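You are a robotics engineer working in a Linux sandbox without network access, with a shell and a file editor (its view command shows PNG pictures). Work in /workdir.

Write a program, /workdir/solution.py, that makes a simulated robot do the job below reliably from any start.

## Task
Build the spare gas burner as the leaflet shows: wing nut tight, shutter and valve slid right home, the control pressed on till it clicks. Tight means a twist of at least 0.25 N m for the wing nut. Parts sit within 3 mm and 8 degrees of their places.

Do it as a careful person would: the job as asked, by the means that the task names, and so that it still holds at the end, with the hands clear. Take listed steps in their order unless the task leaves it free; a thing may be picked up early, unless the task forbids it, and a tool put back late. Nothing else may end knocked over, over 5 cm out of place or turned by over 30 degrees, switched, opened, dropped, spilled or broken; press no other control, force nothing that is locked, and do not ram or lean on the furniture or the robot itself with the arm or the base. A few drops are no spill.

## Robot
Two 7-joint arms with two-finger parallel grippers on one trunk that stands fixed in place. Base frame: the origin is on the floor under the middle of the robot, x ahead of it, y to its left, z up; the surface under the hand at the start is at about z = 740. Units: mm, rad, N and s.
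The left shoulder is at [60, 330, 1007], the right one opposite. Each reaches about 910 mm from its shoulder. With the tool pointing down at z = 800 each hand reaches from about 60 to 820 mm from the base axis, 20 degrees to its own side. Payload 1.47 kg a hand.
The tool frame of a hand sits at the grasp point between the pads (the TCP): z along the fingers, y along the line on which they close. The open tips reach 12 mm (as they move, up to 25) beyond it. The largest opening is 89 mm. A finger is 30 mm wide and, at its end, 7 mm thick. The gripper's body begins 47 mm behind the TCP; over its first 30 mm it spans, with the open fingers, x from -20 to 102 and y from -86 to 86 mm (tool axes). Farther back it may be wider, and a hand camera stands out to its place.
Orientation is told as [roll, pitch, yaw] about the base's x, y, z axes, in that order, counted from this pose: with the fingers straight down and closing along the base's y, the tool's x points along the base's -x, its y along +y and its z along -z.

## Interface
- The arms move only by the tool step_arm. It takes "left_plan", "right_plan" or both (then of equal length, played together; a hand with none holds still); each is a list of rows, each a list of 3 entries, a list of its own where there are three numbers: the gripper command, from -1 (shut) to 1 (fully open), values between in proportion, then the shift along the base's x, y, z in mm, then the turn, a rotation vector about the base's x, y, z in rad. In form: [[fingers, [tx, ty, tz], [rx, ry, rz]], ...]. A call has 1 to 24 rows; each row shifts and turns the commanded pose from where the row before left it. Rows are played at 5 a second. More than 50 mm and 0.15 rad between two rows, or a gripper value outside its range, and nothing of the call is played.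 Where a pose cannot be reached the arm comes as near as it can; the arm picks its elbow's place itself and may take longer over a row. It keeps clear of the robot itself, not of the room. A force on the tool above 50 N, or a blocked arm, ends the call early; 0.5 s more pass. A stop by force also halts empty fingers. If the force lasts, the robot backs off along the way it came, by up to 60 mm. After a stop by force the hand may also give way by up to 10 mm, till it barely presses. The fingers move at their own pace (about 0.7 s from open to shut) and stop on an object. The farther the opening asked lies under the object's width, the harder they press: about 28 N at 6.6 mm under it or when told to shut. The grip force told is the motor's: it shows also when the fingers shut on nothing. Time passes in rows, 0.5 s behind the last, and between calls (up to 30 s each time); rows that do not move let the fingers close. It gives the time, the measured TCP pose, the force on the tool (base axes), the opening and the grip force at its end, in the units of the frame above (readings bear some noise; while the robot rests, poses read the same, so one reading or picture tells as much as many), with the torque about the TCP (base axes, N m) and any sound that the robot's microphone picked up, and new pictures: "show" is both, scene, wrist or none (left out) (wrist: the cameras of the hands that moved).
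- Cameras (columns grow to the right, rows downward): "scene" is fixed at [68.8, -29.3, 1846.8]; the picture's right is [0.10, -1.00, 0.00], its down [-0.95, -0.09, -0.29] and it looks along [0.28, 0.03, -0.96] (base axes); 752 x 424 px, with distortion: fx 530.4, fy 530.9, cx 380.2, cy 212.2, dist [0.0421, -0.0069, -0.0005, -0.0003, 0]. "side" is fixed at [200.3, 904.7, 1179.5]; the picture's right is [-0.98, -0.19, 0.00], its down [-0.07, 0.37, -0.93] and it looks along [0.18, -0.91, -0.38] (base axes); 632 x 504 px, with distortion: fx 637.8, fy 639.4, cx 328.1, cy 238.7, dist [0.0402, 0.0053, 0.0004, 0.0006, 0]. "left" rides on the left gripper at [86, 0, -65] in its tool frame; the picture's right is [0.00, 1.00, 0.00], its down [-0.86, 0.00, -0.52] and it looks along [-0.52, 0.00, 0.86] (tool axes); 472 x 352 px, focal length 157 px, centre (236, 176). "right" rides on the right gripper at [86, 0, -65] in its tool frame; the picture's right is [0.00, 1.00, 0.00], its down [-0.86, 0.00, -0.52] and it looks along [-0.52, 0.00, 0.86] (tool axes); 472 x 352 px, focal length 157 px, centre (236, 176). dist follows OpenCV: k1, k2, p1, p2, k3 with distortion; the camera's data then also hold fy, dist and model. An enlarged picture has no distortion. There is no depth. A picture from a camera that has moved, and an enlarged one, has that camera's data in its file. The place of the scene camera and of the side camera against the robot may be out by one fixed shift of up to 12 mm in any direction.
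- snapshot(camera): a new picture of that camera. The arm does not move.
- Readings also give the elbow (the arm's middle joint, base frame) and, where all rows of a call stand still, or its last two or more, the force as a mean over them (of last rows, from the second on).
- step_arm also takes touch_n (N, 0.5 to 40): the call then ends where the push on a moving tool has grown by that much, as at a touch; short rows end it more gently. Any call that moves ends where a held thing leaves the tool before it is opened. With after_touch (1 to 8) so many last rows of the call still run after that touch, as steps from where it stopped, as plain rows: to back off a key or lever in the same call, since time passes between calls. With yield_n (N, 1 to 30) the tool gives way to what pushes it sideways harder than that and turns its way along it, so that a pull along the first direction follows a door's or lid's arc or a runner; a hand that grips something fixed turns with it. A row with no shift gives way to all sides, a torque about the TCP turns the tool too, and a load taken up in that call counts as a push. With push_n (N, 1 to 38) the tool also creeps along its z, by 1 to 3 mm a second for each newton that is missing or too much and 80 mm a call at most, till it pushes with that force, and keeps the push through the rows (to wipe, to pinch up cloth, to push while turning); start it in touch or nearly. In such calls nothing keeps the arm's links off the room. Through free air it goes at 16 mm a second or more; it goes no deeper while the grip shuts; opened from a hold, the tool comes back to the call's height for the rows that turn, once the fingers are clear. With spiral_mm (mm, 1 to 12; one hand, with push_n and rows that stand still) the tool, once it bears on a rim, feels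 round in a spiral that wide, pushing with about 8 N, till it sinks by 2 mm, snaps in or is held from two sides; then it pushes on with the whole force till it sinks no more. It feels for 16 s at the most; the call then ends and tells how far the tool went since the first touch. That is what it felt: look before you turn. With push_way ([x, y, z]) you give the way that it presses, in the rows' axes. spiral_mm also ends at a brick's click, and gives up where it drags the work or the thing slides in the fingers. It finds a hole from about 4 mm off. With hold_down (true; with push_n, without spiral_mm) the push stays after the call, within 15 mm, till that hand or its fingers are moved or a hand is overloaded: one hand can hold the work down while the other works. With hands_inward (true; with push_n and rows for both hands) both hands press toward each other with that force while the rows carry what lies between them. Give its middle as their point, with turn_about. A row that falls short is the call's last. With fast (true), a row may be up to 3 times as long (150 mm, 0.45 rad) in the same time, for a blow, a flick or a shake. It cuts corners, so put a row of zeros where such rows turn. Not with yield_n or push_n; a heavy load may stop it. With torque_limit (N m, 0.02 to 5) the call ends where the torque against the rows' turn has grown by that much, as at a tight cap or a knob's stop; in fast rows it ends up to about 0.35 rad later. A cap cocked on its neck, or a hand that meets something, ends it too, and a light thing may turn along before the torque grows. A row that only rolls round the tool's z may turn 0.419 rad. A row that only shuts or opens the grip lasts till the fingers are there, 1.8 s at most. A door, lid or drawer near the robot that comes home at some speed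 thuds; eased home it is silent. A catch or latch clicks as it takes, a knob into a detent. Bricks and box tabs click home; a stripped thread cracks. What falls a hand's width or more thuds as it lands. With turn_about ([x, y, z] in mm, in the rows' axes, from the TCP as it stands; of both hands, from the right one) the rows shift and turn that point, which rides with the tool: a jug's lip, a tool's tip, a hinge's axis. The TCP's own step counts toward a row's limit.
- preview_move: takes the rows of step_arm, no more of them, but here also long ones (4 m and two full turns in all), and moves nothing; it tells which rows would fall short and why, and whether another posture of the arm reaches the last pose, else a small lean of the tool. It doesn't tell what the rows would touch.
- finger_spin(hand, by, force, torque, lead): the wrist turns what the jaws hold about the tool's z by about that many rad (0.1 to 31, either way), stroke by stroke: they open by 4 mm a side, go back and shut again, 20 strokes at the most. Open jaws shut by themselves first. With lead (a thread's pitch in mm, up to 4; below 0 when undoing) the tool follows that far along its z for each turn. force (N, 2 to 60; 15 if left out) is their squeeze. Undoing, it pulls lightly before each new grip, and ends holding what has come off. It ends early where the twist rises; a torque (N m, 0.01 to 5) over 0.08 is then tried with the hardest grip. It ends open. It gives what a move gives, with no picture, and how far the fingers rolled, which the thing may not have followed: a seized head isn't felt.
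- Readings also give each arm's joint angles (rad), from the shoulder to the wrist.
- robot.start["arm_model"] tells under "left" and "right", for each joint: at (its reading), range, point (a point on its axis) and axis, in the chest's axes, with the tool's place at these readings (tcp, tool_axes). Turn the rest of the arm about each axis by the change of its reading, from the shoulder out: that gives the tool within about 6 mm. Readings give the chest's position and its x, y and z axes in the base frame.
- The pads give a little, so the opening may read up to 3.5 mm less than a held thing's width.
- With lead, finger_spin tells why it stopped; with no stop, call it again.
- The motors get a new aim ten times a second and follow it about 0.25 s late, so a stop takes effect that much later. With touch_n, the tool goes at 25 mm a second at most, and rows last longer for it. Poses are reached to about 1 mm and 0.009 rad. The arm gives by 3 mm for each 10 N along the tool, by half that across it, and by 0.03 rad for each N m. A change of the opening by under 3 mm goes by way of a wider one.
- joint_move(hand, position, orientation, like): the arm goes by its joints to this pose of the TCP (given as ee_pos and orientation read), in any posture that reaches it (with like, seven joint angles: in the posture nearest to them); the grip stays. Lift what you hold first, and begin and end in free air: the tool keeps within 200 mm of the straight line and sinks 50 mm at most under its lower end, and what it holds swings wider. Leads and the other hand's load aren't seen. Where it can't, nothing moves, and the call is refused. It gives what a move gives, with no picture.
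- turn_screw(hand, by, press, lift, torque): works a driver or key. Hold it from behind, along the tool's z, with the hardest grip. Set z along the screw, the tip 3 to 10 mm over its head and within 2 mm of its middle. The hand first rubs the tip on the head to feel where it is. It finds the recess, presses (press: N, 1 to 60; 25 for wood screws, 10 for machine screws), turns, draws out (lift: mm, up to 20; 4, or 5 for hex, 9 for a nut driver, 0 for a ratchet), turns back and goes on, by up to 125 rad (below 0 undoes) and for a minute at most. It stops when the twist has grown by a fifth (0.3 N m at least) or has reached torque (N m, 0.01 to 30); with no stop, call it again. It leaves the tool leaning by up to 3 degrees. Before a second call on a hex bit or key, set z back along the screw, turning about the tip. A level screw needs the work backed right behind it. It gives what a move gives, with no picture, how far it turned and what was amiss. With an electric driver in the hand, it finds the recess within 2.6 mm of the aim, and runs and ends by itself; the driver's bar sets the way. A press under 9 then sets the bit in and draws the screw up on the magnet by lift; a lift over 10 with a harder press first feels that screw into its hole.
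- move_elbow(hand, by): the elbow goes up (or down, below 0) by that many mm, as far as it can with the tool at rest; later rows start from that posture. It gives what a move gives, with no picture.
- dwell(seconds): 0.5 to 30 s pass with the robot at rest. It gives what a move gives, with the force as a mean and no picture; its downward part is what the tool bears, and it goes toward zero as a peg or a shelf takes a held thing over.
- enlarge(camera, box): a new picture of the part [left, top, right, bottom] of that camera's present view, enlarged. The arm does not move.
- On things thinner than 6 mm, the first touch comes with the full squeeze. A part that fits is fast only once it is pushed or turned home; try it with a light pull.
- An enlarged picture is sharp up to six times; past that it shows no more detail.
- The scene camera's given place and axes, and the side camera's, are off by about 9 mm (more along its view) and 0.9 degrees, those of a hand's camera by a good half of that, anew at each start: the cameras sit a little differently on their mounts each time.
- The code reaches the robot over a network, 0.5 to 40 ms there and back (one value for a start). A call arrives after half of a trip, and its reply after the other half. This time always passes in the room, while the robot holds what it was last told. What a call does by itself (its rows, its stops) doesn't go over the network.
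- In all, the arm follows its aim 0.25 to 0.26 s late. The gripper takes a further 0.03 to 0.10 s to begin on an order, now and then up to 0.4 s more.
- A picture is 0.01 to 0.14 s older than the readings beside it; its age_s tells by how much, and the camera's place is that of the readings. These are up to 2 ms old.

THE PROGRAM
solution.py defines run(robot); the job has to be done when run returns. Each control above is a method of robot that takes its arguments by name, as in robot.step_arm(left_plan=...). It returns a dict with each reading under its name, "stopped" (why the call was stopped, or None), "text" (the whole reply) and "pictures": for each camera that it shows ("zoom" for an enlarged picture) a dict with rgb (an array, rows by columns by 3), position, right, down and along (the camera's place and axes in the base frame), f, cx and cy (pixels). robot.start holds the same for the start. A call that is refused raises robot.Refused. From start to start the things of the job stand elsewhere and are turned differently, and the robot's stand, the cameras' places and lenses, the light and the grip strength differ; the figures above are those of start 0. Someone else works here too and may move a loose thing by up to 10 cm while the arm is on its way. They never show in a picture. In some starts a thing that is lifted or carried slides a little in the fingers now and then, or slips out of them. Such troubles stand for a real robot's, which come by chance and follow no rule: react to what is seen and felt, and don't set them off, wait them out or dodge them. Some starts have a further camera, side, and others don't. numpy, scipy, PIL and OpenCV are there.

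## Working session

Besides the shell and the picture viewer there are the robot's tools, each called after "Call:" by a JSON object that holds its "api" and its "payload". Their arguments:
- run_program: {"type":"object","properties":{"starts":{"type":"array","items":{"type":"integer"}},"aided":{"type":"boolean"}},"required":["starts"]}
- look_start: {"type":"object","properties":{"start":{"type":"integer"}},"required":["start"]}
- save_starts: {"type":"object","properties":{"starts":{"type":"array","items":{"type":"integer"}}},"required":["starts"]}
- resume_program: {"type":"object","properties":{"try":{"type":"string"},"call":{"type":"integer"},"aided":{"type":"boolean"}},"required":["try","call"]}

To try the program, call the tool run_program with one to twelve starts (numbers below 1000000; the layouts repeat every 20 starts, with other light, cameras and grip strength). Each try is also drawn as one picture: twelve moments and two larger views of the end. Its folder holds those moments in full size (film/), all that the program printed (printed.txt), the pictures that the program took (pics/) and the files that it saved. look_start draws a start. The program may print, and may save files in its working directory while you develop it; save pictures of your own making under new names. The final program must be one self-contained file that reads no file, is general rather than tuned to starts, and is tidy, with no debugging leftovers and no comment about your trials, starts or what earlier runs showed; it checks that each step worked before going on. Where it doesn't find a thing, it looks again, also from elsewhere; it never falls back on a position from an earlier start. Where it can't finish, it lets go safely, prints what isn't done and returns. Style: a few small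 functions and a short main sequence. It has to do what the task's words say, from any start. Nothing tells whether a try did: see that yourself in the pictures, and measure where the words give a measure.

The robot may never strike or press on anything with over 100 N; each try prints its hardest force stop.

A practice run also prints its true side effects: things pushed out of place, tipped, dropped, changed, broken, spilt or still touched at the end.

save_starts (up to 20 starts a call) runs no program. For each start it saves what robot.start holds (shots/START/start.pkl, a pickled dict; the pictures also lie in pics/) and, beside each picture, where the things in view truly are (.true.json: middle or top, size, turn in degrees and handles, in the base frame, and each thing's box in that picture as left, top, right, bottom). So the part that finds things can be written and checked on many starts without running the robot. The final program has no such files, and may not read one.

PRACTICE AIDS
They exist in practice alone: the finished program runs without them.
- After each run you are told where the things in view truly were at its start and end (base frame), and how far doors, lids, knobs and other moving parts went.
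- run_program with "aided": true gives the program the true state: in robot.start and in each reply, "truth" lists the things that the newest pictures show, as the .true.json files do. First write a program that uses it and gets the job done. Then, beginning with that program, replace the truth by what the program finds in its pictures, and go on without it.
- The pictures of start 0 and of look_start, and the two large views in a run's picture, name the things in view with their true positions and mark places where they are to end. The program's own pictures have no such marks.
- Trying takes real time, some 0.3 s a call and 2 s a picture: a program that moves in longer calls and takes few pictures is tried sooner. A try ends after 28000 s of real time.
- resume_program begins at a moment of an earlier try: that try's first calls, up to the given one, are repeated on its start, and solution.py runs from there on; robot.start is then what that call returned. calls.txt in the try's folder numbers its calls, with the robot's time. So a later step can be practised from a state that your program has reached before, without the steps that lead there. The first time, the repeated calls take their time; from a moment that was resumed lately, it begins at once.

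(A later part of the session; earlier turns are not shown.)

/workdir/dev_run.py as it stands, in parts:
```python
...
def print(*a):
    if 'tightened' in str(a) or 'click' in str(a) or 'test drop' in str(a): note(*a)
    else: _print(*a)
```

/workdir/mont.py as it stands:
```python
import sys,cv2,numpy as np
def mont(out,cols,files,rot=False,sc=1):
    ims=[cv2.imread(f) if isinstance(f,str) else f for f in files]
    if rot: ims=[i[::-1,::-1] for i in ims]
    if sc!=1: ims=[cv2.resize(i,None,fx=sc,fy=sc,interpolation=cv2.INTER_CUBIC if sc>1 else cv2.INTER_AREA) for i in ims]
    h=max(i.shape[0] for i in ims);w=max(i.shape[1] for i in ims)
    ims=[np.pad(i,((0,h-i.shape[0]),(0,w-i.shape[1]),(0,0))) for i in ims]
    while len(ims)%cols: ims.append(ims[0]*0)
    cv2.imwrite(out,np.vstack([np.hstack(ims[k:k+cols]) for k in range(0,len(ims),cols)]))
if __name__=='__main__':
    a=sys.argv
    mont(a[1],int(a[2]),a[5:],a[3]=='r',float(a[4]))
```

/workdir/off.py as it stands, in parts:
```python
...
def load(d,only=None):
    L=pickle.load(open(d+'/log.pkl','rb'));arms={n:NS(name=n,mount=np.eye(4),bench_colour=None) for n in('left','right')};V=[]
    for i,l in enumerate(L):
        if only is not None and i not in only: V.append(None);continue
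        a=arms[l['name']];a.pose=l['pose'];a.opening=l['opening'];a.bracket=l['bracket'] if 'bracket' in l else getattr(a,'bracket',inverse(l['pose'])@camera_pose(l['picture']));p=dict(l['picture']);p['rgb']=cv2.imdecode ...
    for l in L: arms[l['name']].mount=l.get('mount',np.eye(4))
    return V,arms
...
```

Call:
{"api": "run_program", "payload": {"starts": [160,162,163,166,167,171,174,178], "aided": true}}

```text
start 160: the program ran to its end; ended at 706 s after 600 calls; force stops 0; side effects: none; picture: runs/025_start160/film.png
truly, at the start (base frame, mm): burner stand middle [488.0, 68.0, 798.0], turned -97.0 degrees; drip pan middle [333.0, -416.0, 747.0], turned 153.0 degrees; burner casting middle [298.0, 102.0, 760.0], turned -90.0 degrees; flame ring middle [521.0, -183.0, 749.0], turned 145.0 degrees; burner cap middle [516.0, -307.0, 747.0], turned -3.0 degrees; wind shield middle [462.0, 398.0, 770.0], turned 168.0 degrees; gas valve middle [311.0, -124.0, 769.0], turned -59.0 degrees; air shutter middle [307.0, -47.0, 761.0], turned -16.0 degrees; pot support middle [312.0, 394.0, 793.0], turned 174.0 degrees; pot support middle [307.0, 350.0, 793.0], turned 174.0 degrees; pot support middle [302.0, 306.0, 793.0], turned 174.0 degrees; pot support middle [297.0, 262.0, 793.0], turned 174.0 degrees; wing nut middle [375.0, -119.0, 749.0], turned -12.0 degrees; gas control middle [265.0, -294.0, 749.0], turned 161.0 degrees; support holder middle [296.0, 329.0, 760.0], turned -96.0 degrees; shutter rest middle [307.0, -47.0, 745.0], turned -106.0 degrees
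truly, at the end (base frame, mm): burner stand middle [488.0, 68.0, 798.0], turned -97.0 degrees; drip pan middle [495.0, 118.0, 787.0], turned -29.0 degrees; burner casting middle [364.0, 65.0, 767.0], turned -107.0 degrees; flame ring middle [521.0, -183.0, 749.0], turned 145.0 degrees; burner cap middle [516.0, -307.0, 747.0], turned -3.0 degrees; wind shield middle [462.0, 398.0, 770.0], turned 168.0 degrees; gas valve middle [311.0, -124.0, 769.0], turned -59.0 degrees; air shutter middle [307.0, -47.0, 761.0], turned -16.0 degrees; pot support middle [312.0, 394.0, 793.0], turned 174.0 degrees; pot support middle [307.0, 350.0, 793.0], turned 174.0 degrees; pot support middle [302.0, 306.0, 793.0], turned 174.0 degrees; pot support middle [297.0, 262.0, 793.0], turned 174.0 degrees; wing nut middle [375.0, -119.0, 749.0], turned -12.0 degrees; gas control middle [265.0, -294.0, 749.0], turned 161.0 degrees; support holder middle [296.0, 329.0, 760.0], turned -96.0 degrees
casting: it does not go in
FAILED the casting is not to be seen
calls 600 real 948 cpu 183

start 162: the program ran to its end; ended at 515 s after 389 calls; force stops 0; side effects: none; picture: runs/025_start162/film.png
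truly, at the start (base frame, mm): burner stand middle [489.0, -51.0, 798.0], turned 88.0 degrees; drip pan middle [401.0, -393.0, 747.0], turned 123.0 degrees; burner casting middle [276.0, 68.0, 760.0], turned -63.0 degrees; flame ring middle [658.0, -265.0, 749.0], turned 100.0 degrees; burner cap middle [545.0, -347.0, 747.0], turned -178.0 degrees; wind shield middle [506.0, 390.0, 770.0], turned -143.0 degrees; gas valve middle [334.0, -216.0, 769.0], turned 64.0 degrees; air shutter middle [272.0, -80.0, 761.0], turned 23.0 degrees; pot support middle [325.0, 411.0, 793.0], turned -173.0 degrees; pot support middle [330.0, 367.0, 793.0], turned -173.0 degrees; pot support middle [336.0, 323.0, 793.0], turned -173.0 degrees; pot support middle [341.0, 280.0, 793.0], turned -173.0 degrees; wing nut middle [389.0, -241.0, 749.0], turned -74.0 degrees; gas control middle [274.0, -184.0, 749.0], turned 69.0 degrees; shutter rest middle [272.0, -80.0, 745.0], turned -67.0 degrees; support holder middle [324.0, 344.0, 760.0], turned -83.0 degrees
truly, at the end (base frame, mm): burner stand middle [489.0, -51.0, 798.0], turned 88.0 degrees; drip pan middle [489.0, -101.0, 787.0], turned 143.0 degrees; burner casting middle [438.0, -30.0, 801.0], turned 62.0 degrees; flame ring middle [658.0, -265.0, 749.0], turned 100.0 degrees; burner cap middle [545.0, -347.0, 747.0], turned -178.0 degrees; wind shield middle [506.0, 390.0, 770.0], turned -143.0 degrees; gas valve middle [334.0, -216.0, 769.0], turned 64.0 degrees; air shutter middle [272.0, -80.0, 761.0], turned 23.0 degrees; pot support middle [325.0, 411.0, 793.0], turned -173.0 degrees; pot support middle [330.0, 367.0, 793.0], turned -173.0 degrees; pot support middle [336.0, 323.0, 793.0], turned -173.0 degrees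; pot support middle [341.0, 280.0, 793.0], turned -173.0 degrees; wing nut middle [390.0, -224.0, 748.0], turned 147.0 degrees; gas control middle [274.0, -184.0, 749.0], turned 69.0 degrees; support holder middle [324.0, 344.0, 760.0], turned -83.0 degrees
FAILED the casting is not to be seen
calls 389 real 678 cpu 151

start 163: the program ran to its end; ended at 508 s after 392 calls; force stops 0; side effects: none; picture: runs/025_start163/film.png
truly, at the start (base frame, mm): burner stand middle [572.0, -30.0, 798.0], turned -83.0 degrees; drip pan middle [398.0, -365.0, 747.0], turned -86.0 degrees; burner casting middle [391.0, 97.0, 760.0], turned -89.0 degrees; flame ring middle [576.0, -269.0, 749.0], turned 3.0 degrees; burner cap middle [568.0, -403.0, 747.0], turned 82.0 degrees; wind shield middle [614.0, 371.0, 770.0], turned 29.0 degrees; gas valve middle [430.0, -159.0, 769.0], turned -80.0 degrees; air shutter middle [367.0, -43.0, 761.0], turned 9.0 degrees; pot support middle [433.0, 403.0, 793.0], turned 163.0 degrees; pot support middle [420.0, 361.0, 793.0], turned 163.0 degrees; pot support middle [408.0, 319.0, 793.0], turned 163.0 degrees; pot support middle [395.0, 277.0, 793.0], turned 163.0 degrees; wing nut middle [444.0, -256.0, 749.0], turned -167.0 degrees; gas control middle [369.0, -203.0, 749.0], turned -107.0 degrees; support holder middle [406.0, 343.0, 760.0], turned -107.0 degrees; shutter rest middle [367.0, -43.0, 745.0], turned -81.0 degrees
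truly, at the end (base frame, mm): burner stand middle [572.0, -30.0, 798.0], turned -83.0 degrees; drip pan middle [566.0, 20.0, 787.0], turned -19.0 degrees; burner casting middle [448.0, -4.0, 767.0], turned -90.0 degrees; flame ring middle [576.0, -269.0, 749.0], turned 3.0 degrees; burner cap middle [568.0, -403.0, 747.0], turned 82.0 degrees; wind shield middle [614.0, 371.0, 770.0], turned 29.0 degrees; gas valve middle [430.0, -159.0, 769.0], turned -80.0 degrees; air shutter middle [367.0, -43.0, 761.0], turned 9.0 degrees; pot support middle [433.0, 403.0, 793.0], turned 163.0 degrees; pot support middle [420.0, 361.0, 793.0], turned 163.0 degrees; pot support middle [408.0, 319.0, 793.0], turned 163.0 degrees; pot support middle [395.0, 277.0, 793.0], turned 163.0 degrees; wing nut middle [458.0, -249.0, 749.0], turned -170.0 degrees; gas control middle [369.0, -203.0, 749.0], turned -107.0 degrees; support holder middle [406.0, 343.0, 760.0], turned -107.0 degrees
FAILED the casting is not to be seen
calls 392 real 695 cpu 152

start 166: the program ran to its end; ended at 894 s after 664 calls; force stops 0; side effects: none; picture: runs/025_start166/film.png
truly, at the start (base frame, mm): burner stand middle [584.0, -54.0, 798.0], turned -88.0 degrees; drip pan middle [498.0, -359.0, 747.0], turned -97.0 degrees; burner casting middle [415.0, 8.0, 760.0], turned -88.0 degrees; flame ring middle [686.0, -270.0, 749.0], turned 94.0 degrees; burner cap middle [719.0, -468.0, 747.0], turned 8.0 degrees; wind shield middle [660.0, 276.0, 770.0], turned -17.0 degrees; gas valve middle [426.0, -193.0, 769.0], turned -55.0 degrees; air shutter middle [450.0, -120.0, 761.0], turned 0.0 degrees; pot support middle [438.0, 292.0, 793.0], turned -175.0 degrees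; pot support middle [442.0, 248.0, 793.0], turned -175.0 degrees; pot support middle [445.0, 204.0, 793.0], turned -175.0 degrees; pot support middle [449.0, 161.0, 793.0], turned -175.0 degrees; wing nut middle [730.0, -173.0, 749.0], turned 63.0 degrees; gas control middle [388.0, -270.0, 749.0], turned 92.0 degrees; support holder middle [435.0, 226.0, 760.0], turned -85.0 degrees; shutter rest middle [450.0, -120.0, 745.0], turned -90.0 degrees
truly, at the end (base frame, mm): burner stand middle [584.0, -54.0, 798.0], turned -88.0 degrees; drip pan middle [582.0, -2.0, 787.0], turned -64.0 degrees; burner casting middle [584.0, -52.0, 809.0], turned -88.0 degrees; flame ring middle [582.0, -3.0, 822.0], turned 143.0 degrees; burner cap middle [582.0, -3.0, 837.0], turned 115.0 degrees; wind shield middle [583.0, -3.0, 810.0], turned -88.0 degrees; gas valve middle [426.0, -193.0, 769.0], turned -55.0 degrees; air shutter middle [404.0, -132.0, 761.0], turned -151.0 degrees; pot support middle [438.0, 292.0, 793.0], turned -175.0 degrees; pot support middle [442.0, 248.0, 793.0], turned -175.0 degrees; pot support middle [445.0, 204.0, 793.0], turned -175.0 degrees; pot support middle [449.0, 161.0, 793.0], turned -175.0 degrees; wing nut middle [583.0, -3.0, 854.0], turned -137.0 degrees; gas control middle [388.0, -270.0, 749.0], turned 92.0 degrees; support holder middle [435.0, 226.0, 760.0], turned -85.0 degrees
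casting: it does not seem to sit right
calls 664 real 1079 cpu 142

start 167: the program ran to its end; ended at 908 s after 666 calls; force stops 0; side effects: none; picture: runs/025_start167/film.png
truly, at the start (base frame, mm): burner stand middle [553.0, -89.0, 798.0], turned -86.0 degrees; drip pan middle [418.0, -505.0, 747.0], turned -81.0 degrees; burner casting middle [339.0, 58.0, 760.0], turned 62.0 degrees; flame ring middle [648.0, -367.0, 749.0], turned -161.0 degrees; burner cap middle [525.0, -341.0, 747.0], turned 123.0 degrees; wind shield middle [556.0, 303.0, 770.0], turned -112.0 degrees; gas valve middle [406.0, -210.0, 769.0], turned 77.0 degrees; air shutter middle [336.0, -168.0, 761.0], turned -22.0 degrees; pot support middle [382.0, 331.0, 793.0], turned 173.0 degrees; pot support middle [377.0, 287.0, 793.0], turned 173.0 degrees; pot support middle [372.0, 244.0, 793.0], turned 173.0 degrees; pot support middle [367.0, 200.0, 793.0], turned 173.0 degrees; wing nut middle [397.0, -356.0, 749.0], turned -102.0 degrees; gas control middle [400.0, -281.0, 749.0], turned -33.0 degrees; support holder middle [366.0, 267.0, 760.0], turned -97.0 degrees; shutter rest middle [336.0, -168.0, 745.0], turned -112.0 degrees
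truly, at the end (base frame, mm): burner stand middle [553.0, -89.0, 798.0], turned -86.0 degrees; drip pan middle [549.0, -39.0, 787.0], turned 59.0 degrees; burner casting middle [552.0, -86.0, 803.0], turned -86.0 degrees; flame ring middle [548.0, -37.0, 824.0], turned -104.0 degrees; burner cap middle [549.0, -39.0, 840.0], turned -62.0 degrees; wind shield middle [549.0, -37.0, 810.0], turned -86.0 degrees; gas valve middle [406.0, -210.0, 769.0], turned 77.0 degrees; air shutter middle [336.0, -168.0, 761.0], turned -22.0 degrees; pot support middle [382.0, 331.0, 793.0], turned 173.0 degrees; pot support middle [377.0, 287.0, 793.0], turned 173.0 degrees; pot support middle [372.0, 244.0, 793.0], turned 173.0 degrees; pot support middle [367.0, 200.0, 793.0], turned 173.0 degrees; wing nut middle [549.0, -38.0, 856.0], turned -125.0 degrees; gas control middle [400.0, -281.0, 749.0], turned -33.0 degrees; support holder middle [366.0, 267.0, 760.0], turned -97.0 degrees
flame ring: it is not where it was seen before
calls 666 real 1112 cpu 135

start 171: the program ran to its end; ended at 481 s after 382 calls; force stops 0; side effects: none; picture: runs/025_start171/film.png
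truly, at the start (base frame, mm): burner stand middle [486.0, -14.0, 798.0], turned -97.0 degrees; drip pan middle [463.0, -408.0, 747.0], turned -119.0 degrees; burner casting middle [307.0, 128.0, 760.0], turned -86.0 degrees; flame ring middle [574.0, -256.0, 749.0], turned -79.0 degrees; burner cap middle [606.0, -443.0, 747.0], turned 89.0 degrees; wind shield middle [579.0, 358.0, 770.0], turned 93.0 degrees; gas valve middle [267.0, -149.0, 769.0], turned 114.0 degrees; air shutter middle [301.0, -70.0, 761.0], turned -4.0 degrees; pot support middle [368.0, 422.0, 793.0], turned -163.0 degrees; pot support middle [381.0, 380.0, 793.0], turned -163.0 degrees; pot support middle [394.0, 338.0, 793.0], turned -163.0 degrees; pot support middle [407.0, 295.0, 793.0], turned -163.0 degrees; wing nut middle [480.0, -266.0, 749.0], turned 98.0 degrees; gas control middle [328.0, -252.0, 749.0], turned -25.0 degrees; support holder middle [379.0, 356.0, 760.0], turned -73.0 degrees; shutter rest middle [301.0, -70.0, 745.0], turned -94.0 degrees
truly, at the end (base frame, mm): burner stand middle [486.0, -14.0, 798.0], turned -97.0 degrees; drip pan middle [492.0, 37.0, 787.0], turned 84.0 degrees; burner casting middle [448.0, 23.0, 803.0], turned -105.0 degrees; flame ring middle [574.0, -256.0, 749.0], turned -79.0 degrees; burner cap middle [606.0, -443.0, 747.0], turned 89.0 degrees; wind shield middle [579.0, 358.0, 770.0], turned 93.0 degrees; gas valve middle [267.0, -149.0, 769.0], turned 114.0 degrees; air shutter middle [301.0, -70.0, 761.0], turned -4.0 degrees; pot support middle [368.0, 422.0, 793.0], turned -163.0 degrees; pot support middle [381.0, 380.0, 793.0], turned -163.0 degrees; pot support middle [394.0, 338.0, 793.0], turned -163.0 degrees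; pot support middle [407.0, 295.0, 793.0], turned -163.0 degrees; wing nut middle [485.0, -238.0, 749.0], turned 110.0 degrees; gas control middle [328.0, -252.0, 749.0], turned -25.0 degrees; support holder middle [379.0, 356.0, 760.0], turned -73.0 degrees
FAILED the casting is not to be seen
calls 382 real 640 cpu 141

start 174: the program ran to its end; ended at 983 s after 716 calls; force stops 0; side effects: none; picture: runs/025_start174/film.png
truly, at the start (base frame, mm): burner stand middle [502.0, 40.0, 798.0], turned -88.0 degrees; drip pan middle [291.0, -339.0, 747.0], turned -93.0 degrees; burner casting middle [320.0, 120.0, 760.0], turned -72.0 degrees; flame ring middle [489.0, -207.0, 749.0], turned 174.0 degrees; burner cap middle [465.0, -409.0, 747.0], turned 111.0 degrees; wind shield middle [476.0, 324.0, 770.0], turned 178.0 degrees; gas valve middle [381.0, -217.0, 769.0], turned 139.0 degrees; air shutter middle [303.0, -108.0, 761.0], turned 7.0 degrees; pot support middle [343.0, 427.0, 793.0], turned 180.0 degrees; pot support middle [343.0, 383.0, 793.0], turned 180.0 degrees; pot support middle [343.0, 339.0, 793.0], turned 180.0 degrees; pot support middle [343.0, 295.0, 793.0], turned 180.0 degrees; wing nut middle [419.0, -300.0, 749.0], turned 110.0 degrees; gas control middle [364.0, -123.0, 749.0], turned -72.0 degrees; leaflet middle [732.0, 22.0, 873.0], turned -91.0 degrees; shutter rest middle [303.0, -108.0, 745.0], turned -83.0 degrees
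truly, at the end (base frame, mm): burner stand middle [502.0, 40.0, 798.0], turned -88.0 degrees; drip pan middle [499.0, 91.0, 787.0], turned -63.0 degrees; burner casting middle [503.0, 41.0, 809.0], turned -87.0 degrees; flame ring middle [489.0, -207.0, 749.0], turned 174.0 degrees; burner cap middle [465.0, -409.0, 747.0], turned 111.0 degrees; wind shield middle [476.0, 324.0, 770.0], turned 178.0 degrees; gas valve middle [381.0, -217.0, 769.0], turned 139.0 degrees; air shutter middle [303.0, -108.0, 761.0], turned 7.0 degrees; pot support middle [343.0, 427.0, 793.0], turned 180.0 degrees; pot support middle [343.0, 383.0, 793.0], turned 180.0 degrees; pot support middle [343.0, 339.0, 793.0], turned 180.0 degrees; pot support middle [343.0, 295.0, 793.0], turned 180.0 degrees; wing nut middle [419.0, -300.0, 749.0], turned 110.0 degrees; gas control middle [362.0, -123.0, 749.0], turned -72.0 degrees; support holder middle [334.0, 361.0, 760.0], turned -90.0 degrees
casting: it did not stay where it was put
casting: it is not where it was seen before
casting: it is not where it was seen before
casting: it is not where it was seen before
casting: it is not where it was seen before
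casting: it is not where it was seen before
casting: it is not where it was seen before
casting: it is not where it was seen before
casting: it is not where it was seen before
casting: it is not where it was seen before
casting: it is not where it was seen before
FAILED the casting could not be put in
calls 716 real 1062 cpu 210

start 178: the program ran to its end; ended at 1417 s after 1087 calls; force stops 0; side effects: none; picture: runs/025_start178/film.png
truly, at the start (base frame, mm): burner stand middle [542.0, 68.0, 798.0], turned -96.0 degrees; drip pan middle [381.0, -287.0, 747.0], turned -74.0 degrees; burner casting middle [361.0, 148.0, 760.0], turned 78.0 degrees; flame ring middle [598.0, -188.0, 749.0], turned -79.0 degrees; burner cap middle [588.0, -336.0, 747.0], turned 99.0 degrees; wind shield middle [628.0, 460.0, 770.0], turned 35.0 degrees; gas valve middle [347.0, -90.0, 769.0], turned 0.0 degrees; air shutter middle [370.0, -22.0, 761.0], turned -17.0 degrees; pot support middle [360.0, 450.0, 793.0], turned -175.0 degrees; pot support middle [364.0, 406.0, 793.0], turned -175.0 degrees; pot support middle [368.0, 363.0, 793.0], turned -175.0 degrees; pot support middle [372.0, 319.0, 793.0], turned -175.0 degrees; wing nut middle [486.0, -155.0, 749.0], turned -21.0 degrees; gas control middle [408.0, -146.0, 749.0], turned 104.0 degrees; shutter rest middle [370.0, -22.0, 745.0], turned -107.0 degrees; support holder middle [357.0, 384.0, 760.0], turned -85.0 degrees
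truly, at the end (base frame, mm): burner stand middle [542.0, 68.0, 798.0], turned -96.0 degrees; drip pan middle [548.0, 119.0, 787.0], turned -69.0 degrees; burner casting middle [543.0, 71.0, 803.0], turned -96.0 degrees; flame ring middle [606.0, -9.0, 780.0], turned -138.0 degrees; burner cap middle [588.0, -336.0, 747.0], turned 99.0 degrees; wind shield middle [628.0, 460.0, 770.0], turned 35.0 degrees; gas valve middle [347.0, -90.0, 769.0], turned 0.0 degrees; air shutter middle [370.0, -22.0, 761.0], turned -17.0 degrees; pot support middle [360.0, 450.0, 793.0], turned -175.0 degrees; pot support middle [364.0, 406.0, 793.0], turned -175.0 degrees; pot support middle [368.0, 363.0, 793.0], turned -175.0 degrees; pot support middle [372.0, 319.0, 793.0], turned -175.0 degrees; wing nut middle [487.0, -149.0, 749.0], turned -23.0 degrees; gas control middle [408.0, -144.0, 749.0], turned 105.0 degrees; support holder middle [357.0, 384.0, 760.0], turned -85.0 degrees
casting: the fingers did not close on it as they should
casting: the fingers met something
flame ring: it is not where it was seen before
flame ring: it is not where it was seen before
flame ring: the fingers did not close on it as they should
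flame ring: it is not where it was seen before
flame ring: it is not where it was seen before
flame ring: it is not where it was seen before
flame ring: it is not where it was seen before
flame ring: it is not where it was seen before
flame ring: it is not where it was seen before
flame ring: it is not where it was seen before
flame ring: it is not where it was seen before
FAILED the flame ring could not be put in
calls 1087 real 1384 cpu 218
```

```bash
cd /workdir && grep "TESTDROP" runs/025*/notes.txt | sed 's/runs.025_start//; s/.notes.txt:[0-9]* [0-9.]* TESTDROP//' | cut -c1-110; python - <<'E'
from off import *
import re
ims=[]
for n,name,k in((160,'casting',1),(162,'casting',0),(163,'casting',0),(166,'casting',0),(171,'casting',0),(174,'casting',0),(178,'casting',0),(178,'flame ring',0)):
    d=f'runs/025_start{n}';l=[l for l in open(d+'/notes.txt') if 'locate '+name in l and int(l.split()[-1])>6][k];i=int(l.split()[-1]);print(n,l.strip())
    V,_=load(d,range(i,i+4));ims+=[V[j].rgb[:,:,::-1].copy() for j in (i+1,i+3)]
mont('/tmp/m.png',4,ims,False,1)
E
```

```text
160 drip pan [384.3 -368.0 813.1] [([339.0, -394.0, 747.0], 156.0, 0)]
160 casting [440.4 69.0 905.3] [([364.0, 66.0, 768.0], -107.0, 65)]
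162 drip pan [459.3 -302.8 858.8] [([425.0, -300.0, 747.0], 140.0, 0)]
162 casting [467.7 -34.4 905.0] [([438.0, -30.0, 801.0], 62.0, 4)]
163 drip pan [450.2 -269.6 846.6] [([452.0, -262.0, 763.0], -91.0, 17)]
163 casting [533.2 -9.6 905.6] [([448.0, -4.0, 767.0], -90.0, 62)]
166 drip pan [499.2 -259.2 857.7] [([524.0, -253.0, 747.0], -103.0, 0)]
166 casting [534.2 -42.6 906.1] [([394.0, -33.0, 760.0], -108.0, 179)]
166 flame ring [643.5 -165.0 865.0] [([668.0, -225.0, 749.0], 99.0, 0)]
166 cap [679.7 -333.0 823.8] [([700.0, -418.0, 747.0], 24.0, 0)]
166 wind shield [585.3 171.7 951.5] [([622.0, 174.0, 770.0], -52.0, 0)]
167 drip pan [473.8 -195.5 903.2] [([498.0, -205.0, 772.0], -76.0, 27)]
167 casting [418.9 4.2 869.6] [([386.0, 34.0, 760.0], 30.0, 0)]
167 flame ring [594.3 -194.7 871.4] [([619.0, -277.0, 749.0], -153.0, 0)]
167 cap [548.9 -37.5 906.7] [([493.0, -175.0, 747.0], 139.0, 0)]
167 wind shield [569.2 258.7 869.2] [([556.0, 246.0, 770.0], -108.0, 0)]
171 drip pan [469.6 -259.9 836.9] [([474.0, -246.0, 762.0], -86.0, 16)]
171 casting [484.7 -21.0 904.6] [([448.0, 23.0, 803.0], -105.0, 19)]
174 drip pan [485.7 -77.1 870.0] [([406.0, -119.0, 758.0], -108.0, 12)]
174 casting [458.7 53.2 904.1] [([312.0, 45.0, 760.0], -74.0, 179)]
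178 drip pan [436.8 -82.5 842.8] [([458.0, -179.0, 760.0], -36.0, 13)]
178 casting [499.8 84.5 904.5] [([417.0, 104.0, 788.0], -52.0, 28)]
178 flame ring [555.7 62.1 899.5] [([606.0, -9.0, 780.0], -138.0, 90)]
160 427 532.2 locate casting 0.70 0.34 [361.4 66.7 762.8] [-0.2 0.2 1.0] 83
162 213 315.1 locate casting 0.42 0.30 [406.8 -121.4 785.1] [-0.2 -0.2 1.0] 27
163 219 318.9 locate casting 0.59 0.33 [444.8 -3.7 763.6] [-0.2 0.2 1.0] 27
166 195 277.9 locate casting 0.61 0.48 [393.9 -33.9 749.6] [0.0 0.0 1.0] 27
171 209 299.9 locate casting 0.70 0.26 [479.7 -13.7 900.7] [0.2 0.0 1.0] 27
174 217 308.7 locate casting 0.70 0.47 [311.4 44.8 749.5] [0.0 0.0 1.0] 27
178 203 307.3 locate casting 0.68 0.62 [347.4 119.0 755.2] [-0.2 0.4 0.9] 27
178 399 608.6 locate flame ring 0.70 0.26 [546.2 121.7 820.8] [-0.2 -0.3 0.9] 55
```

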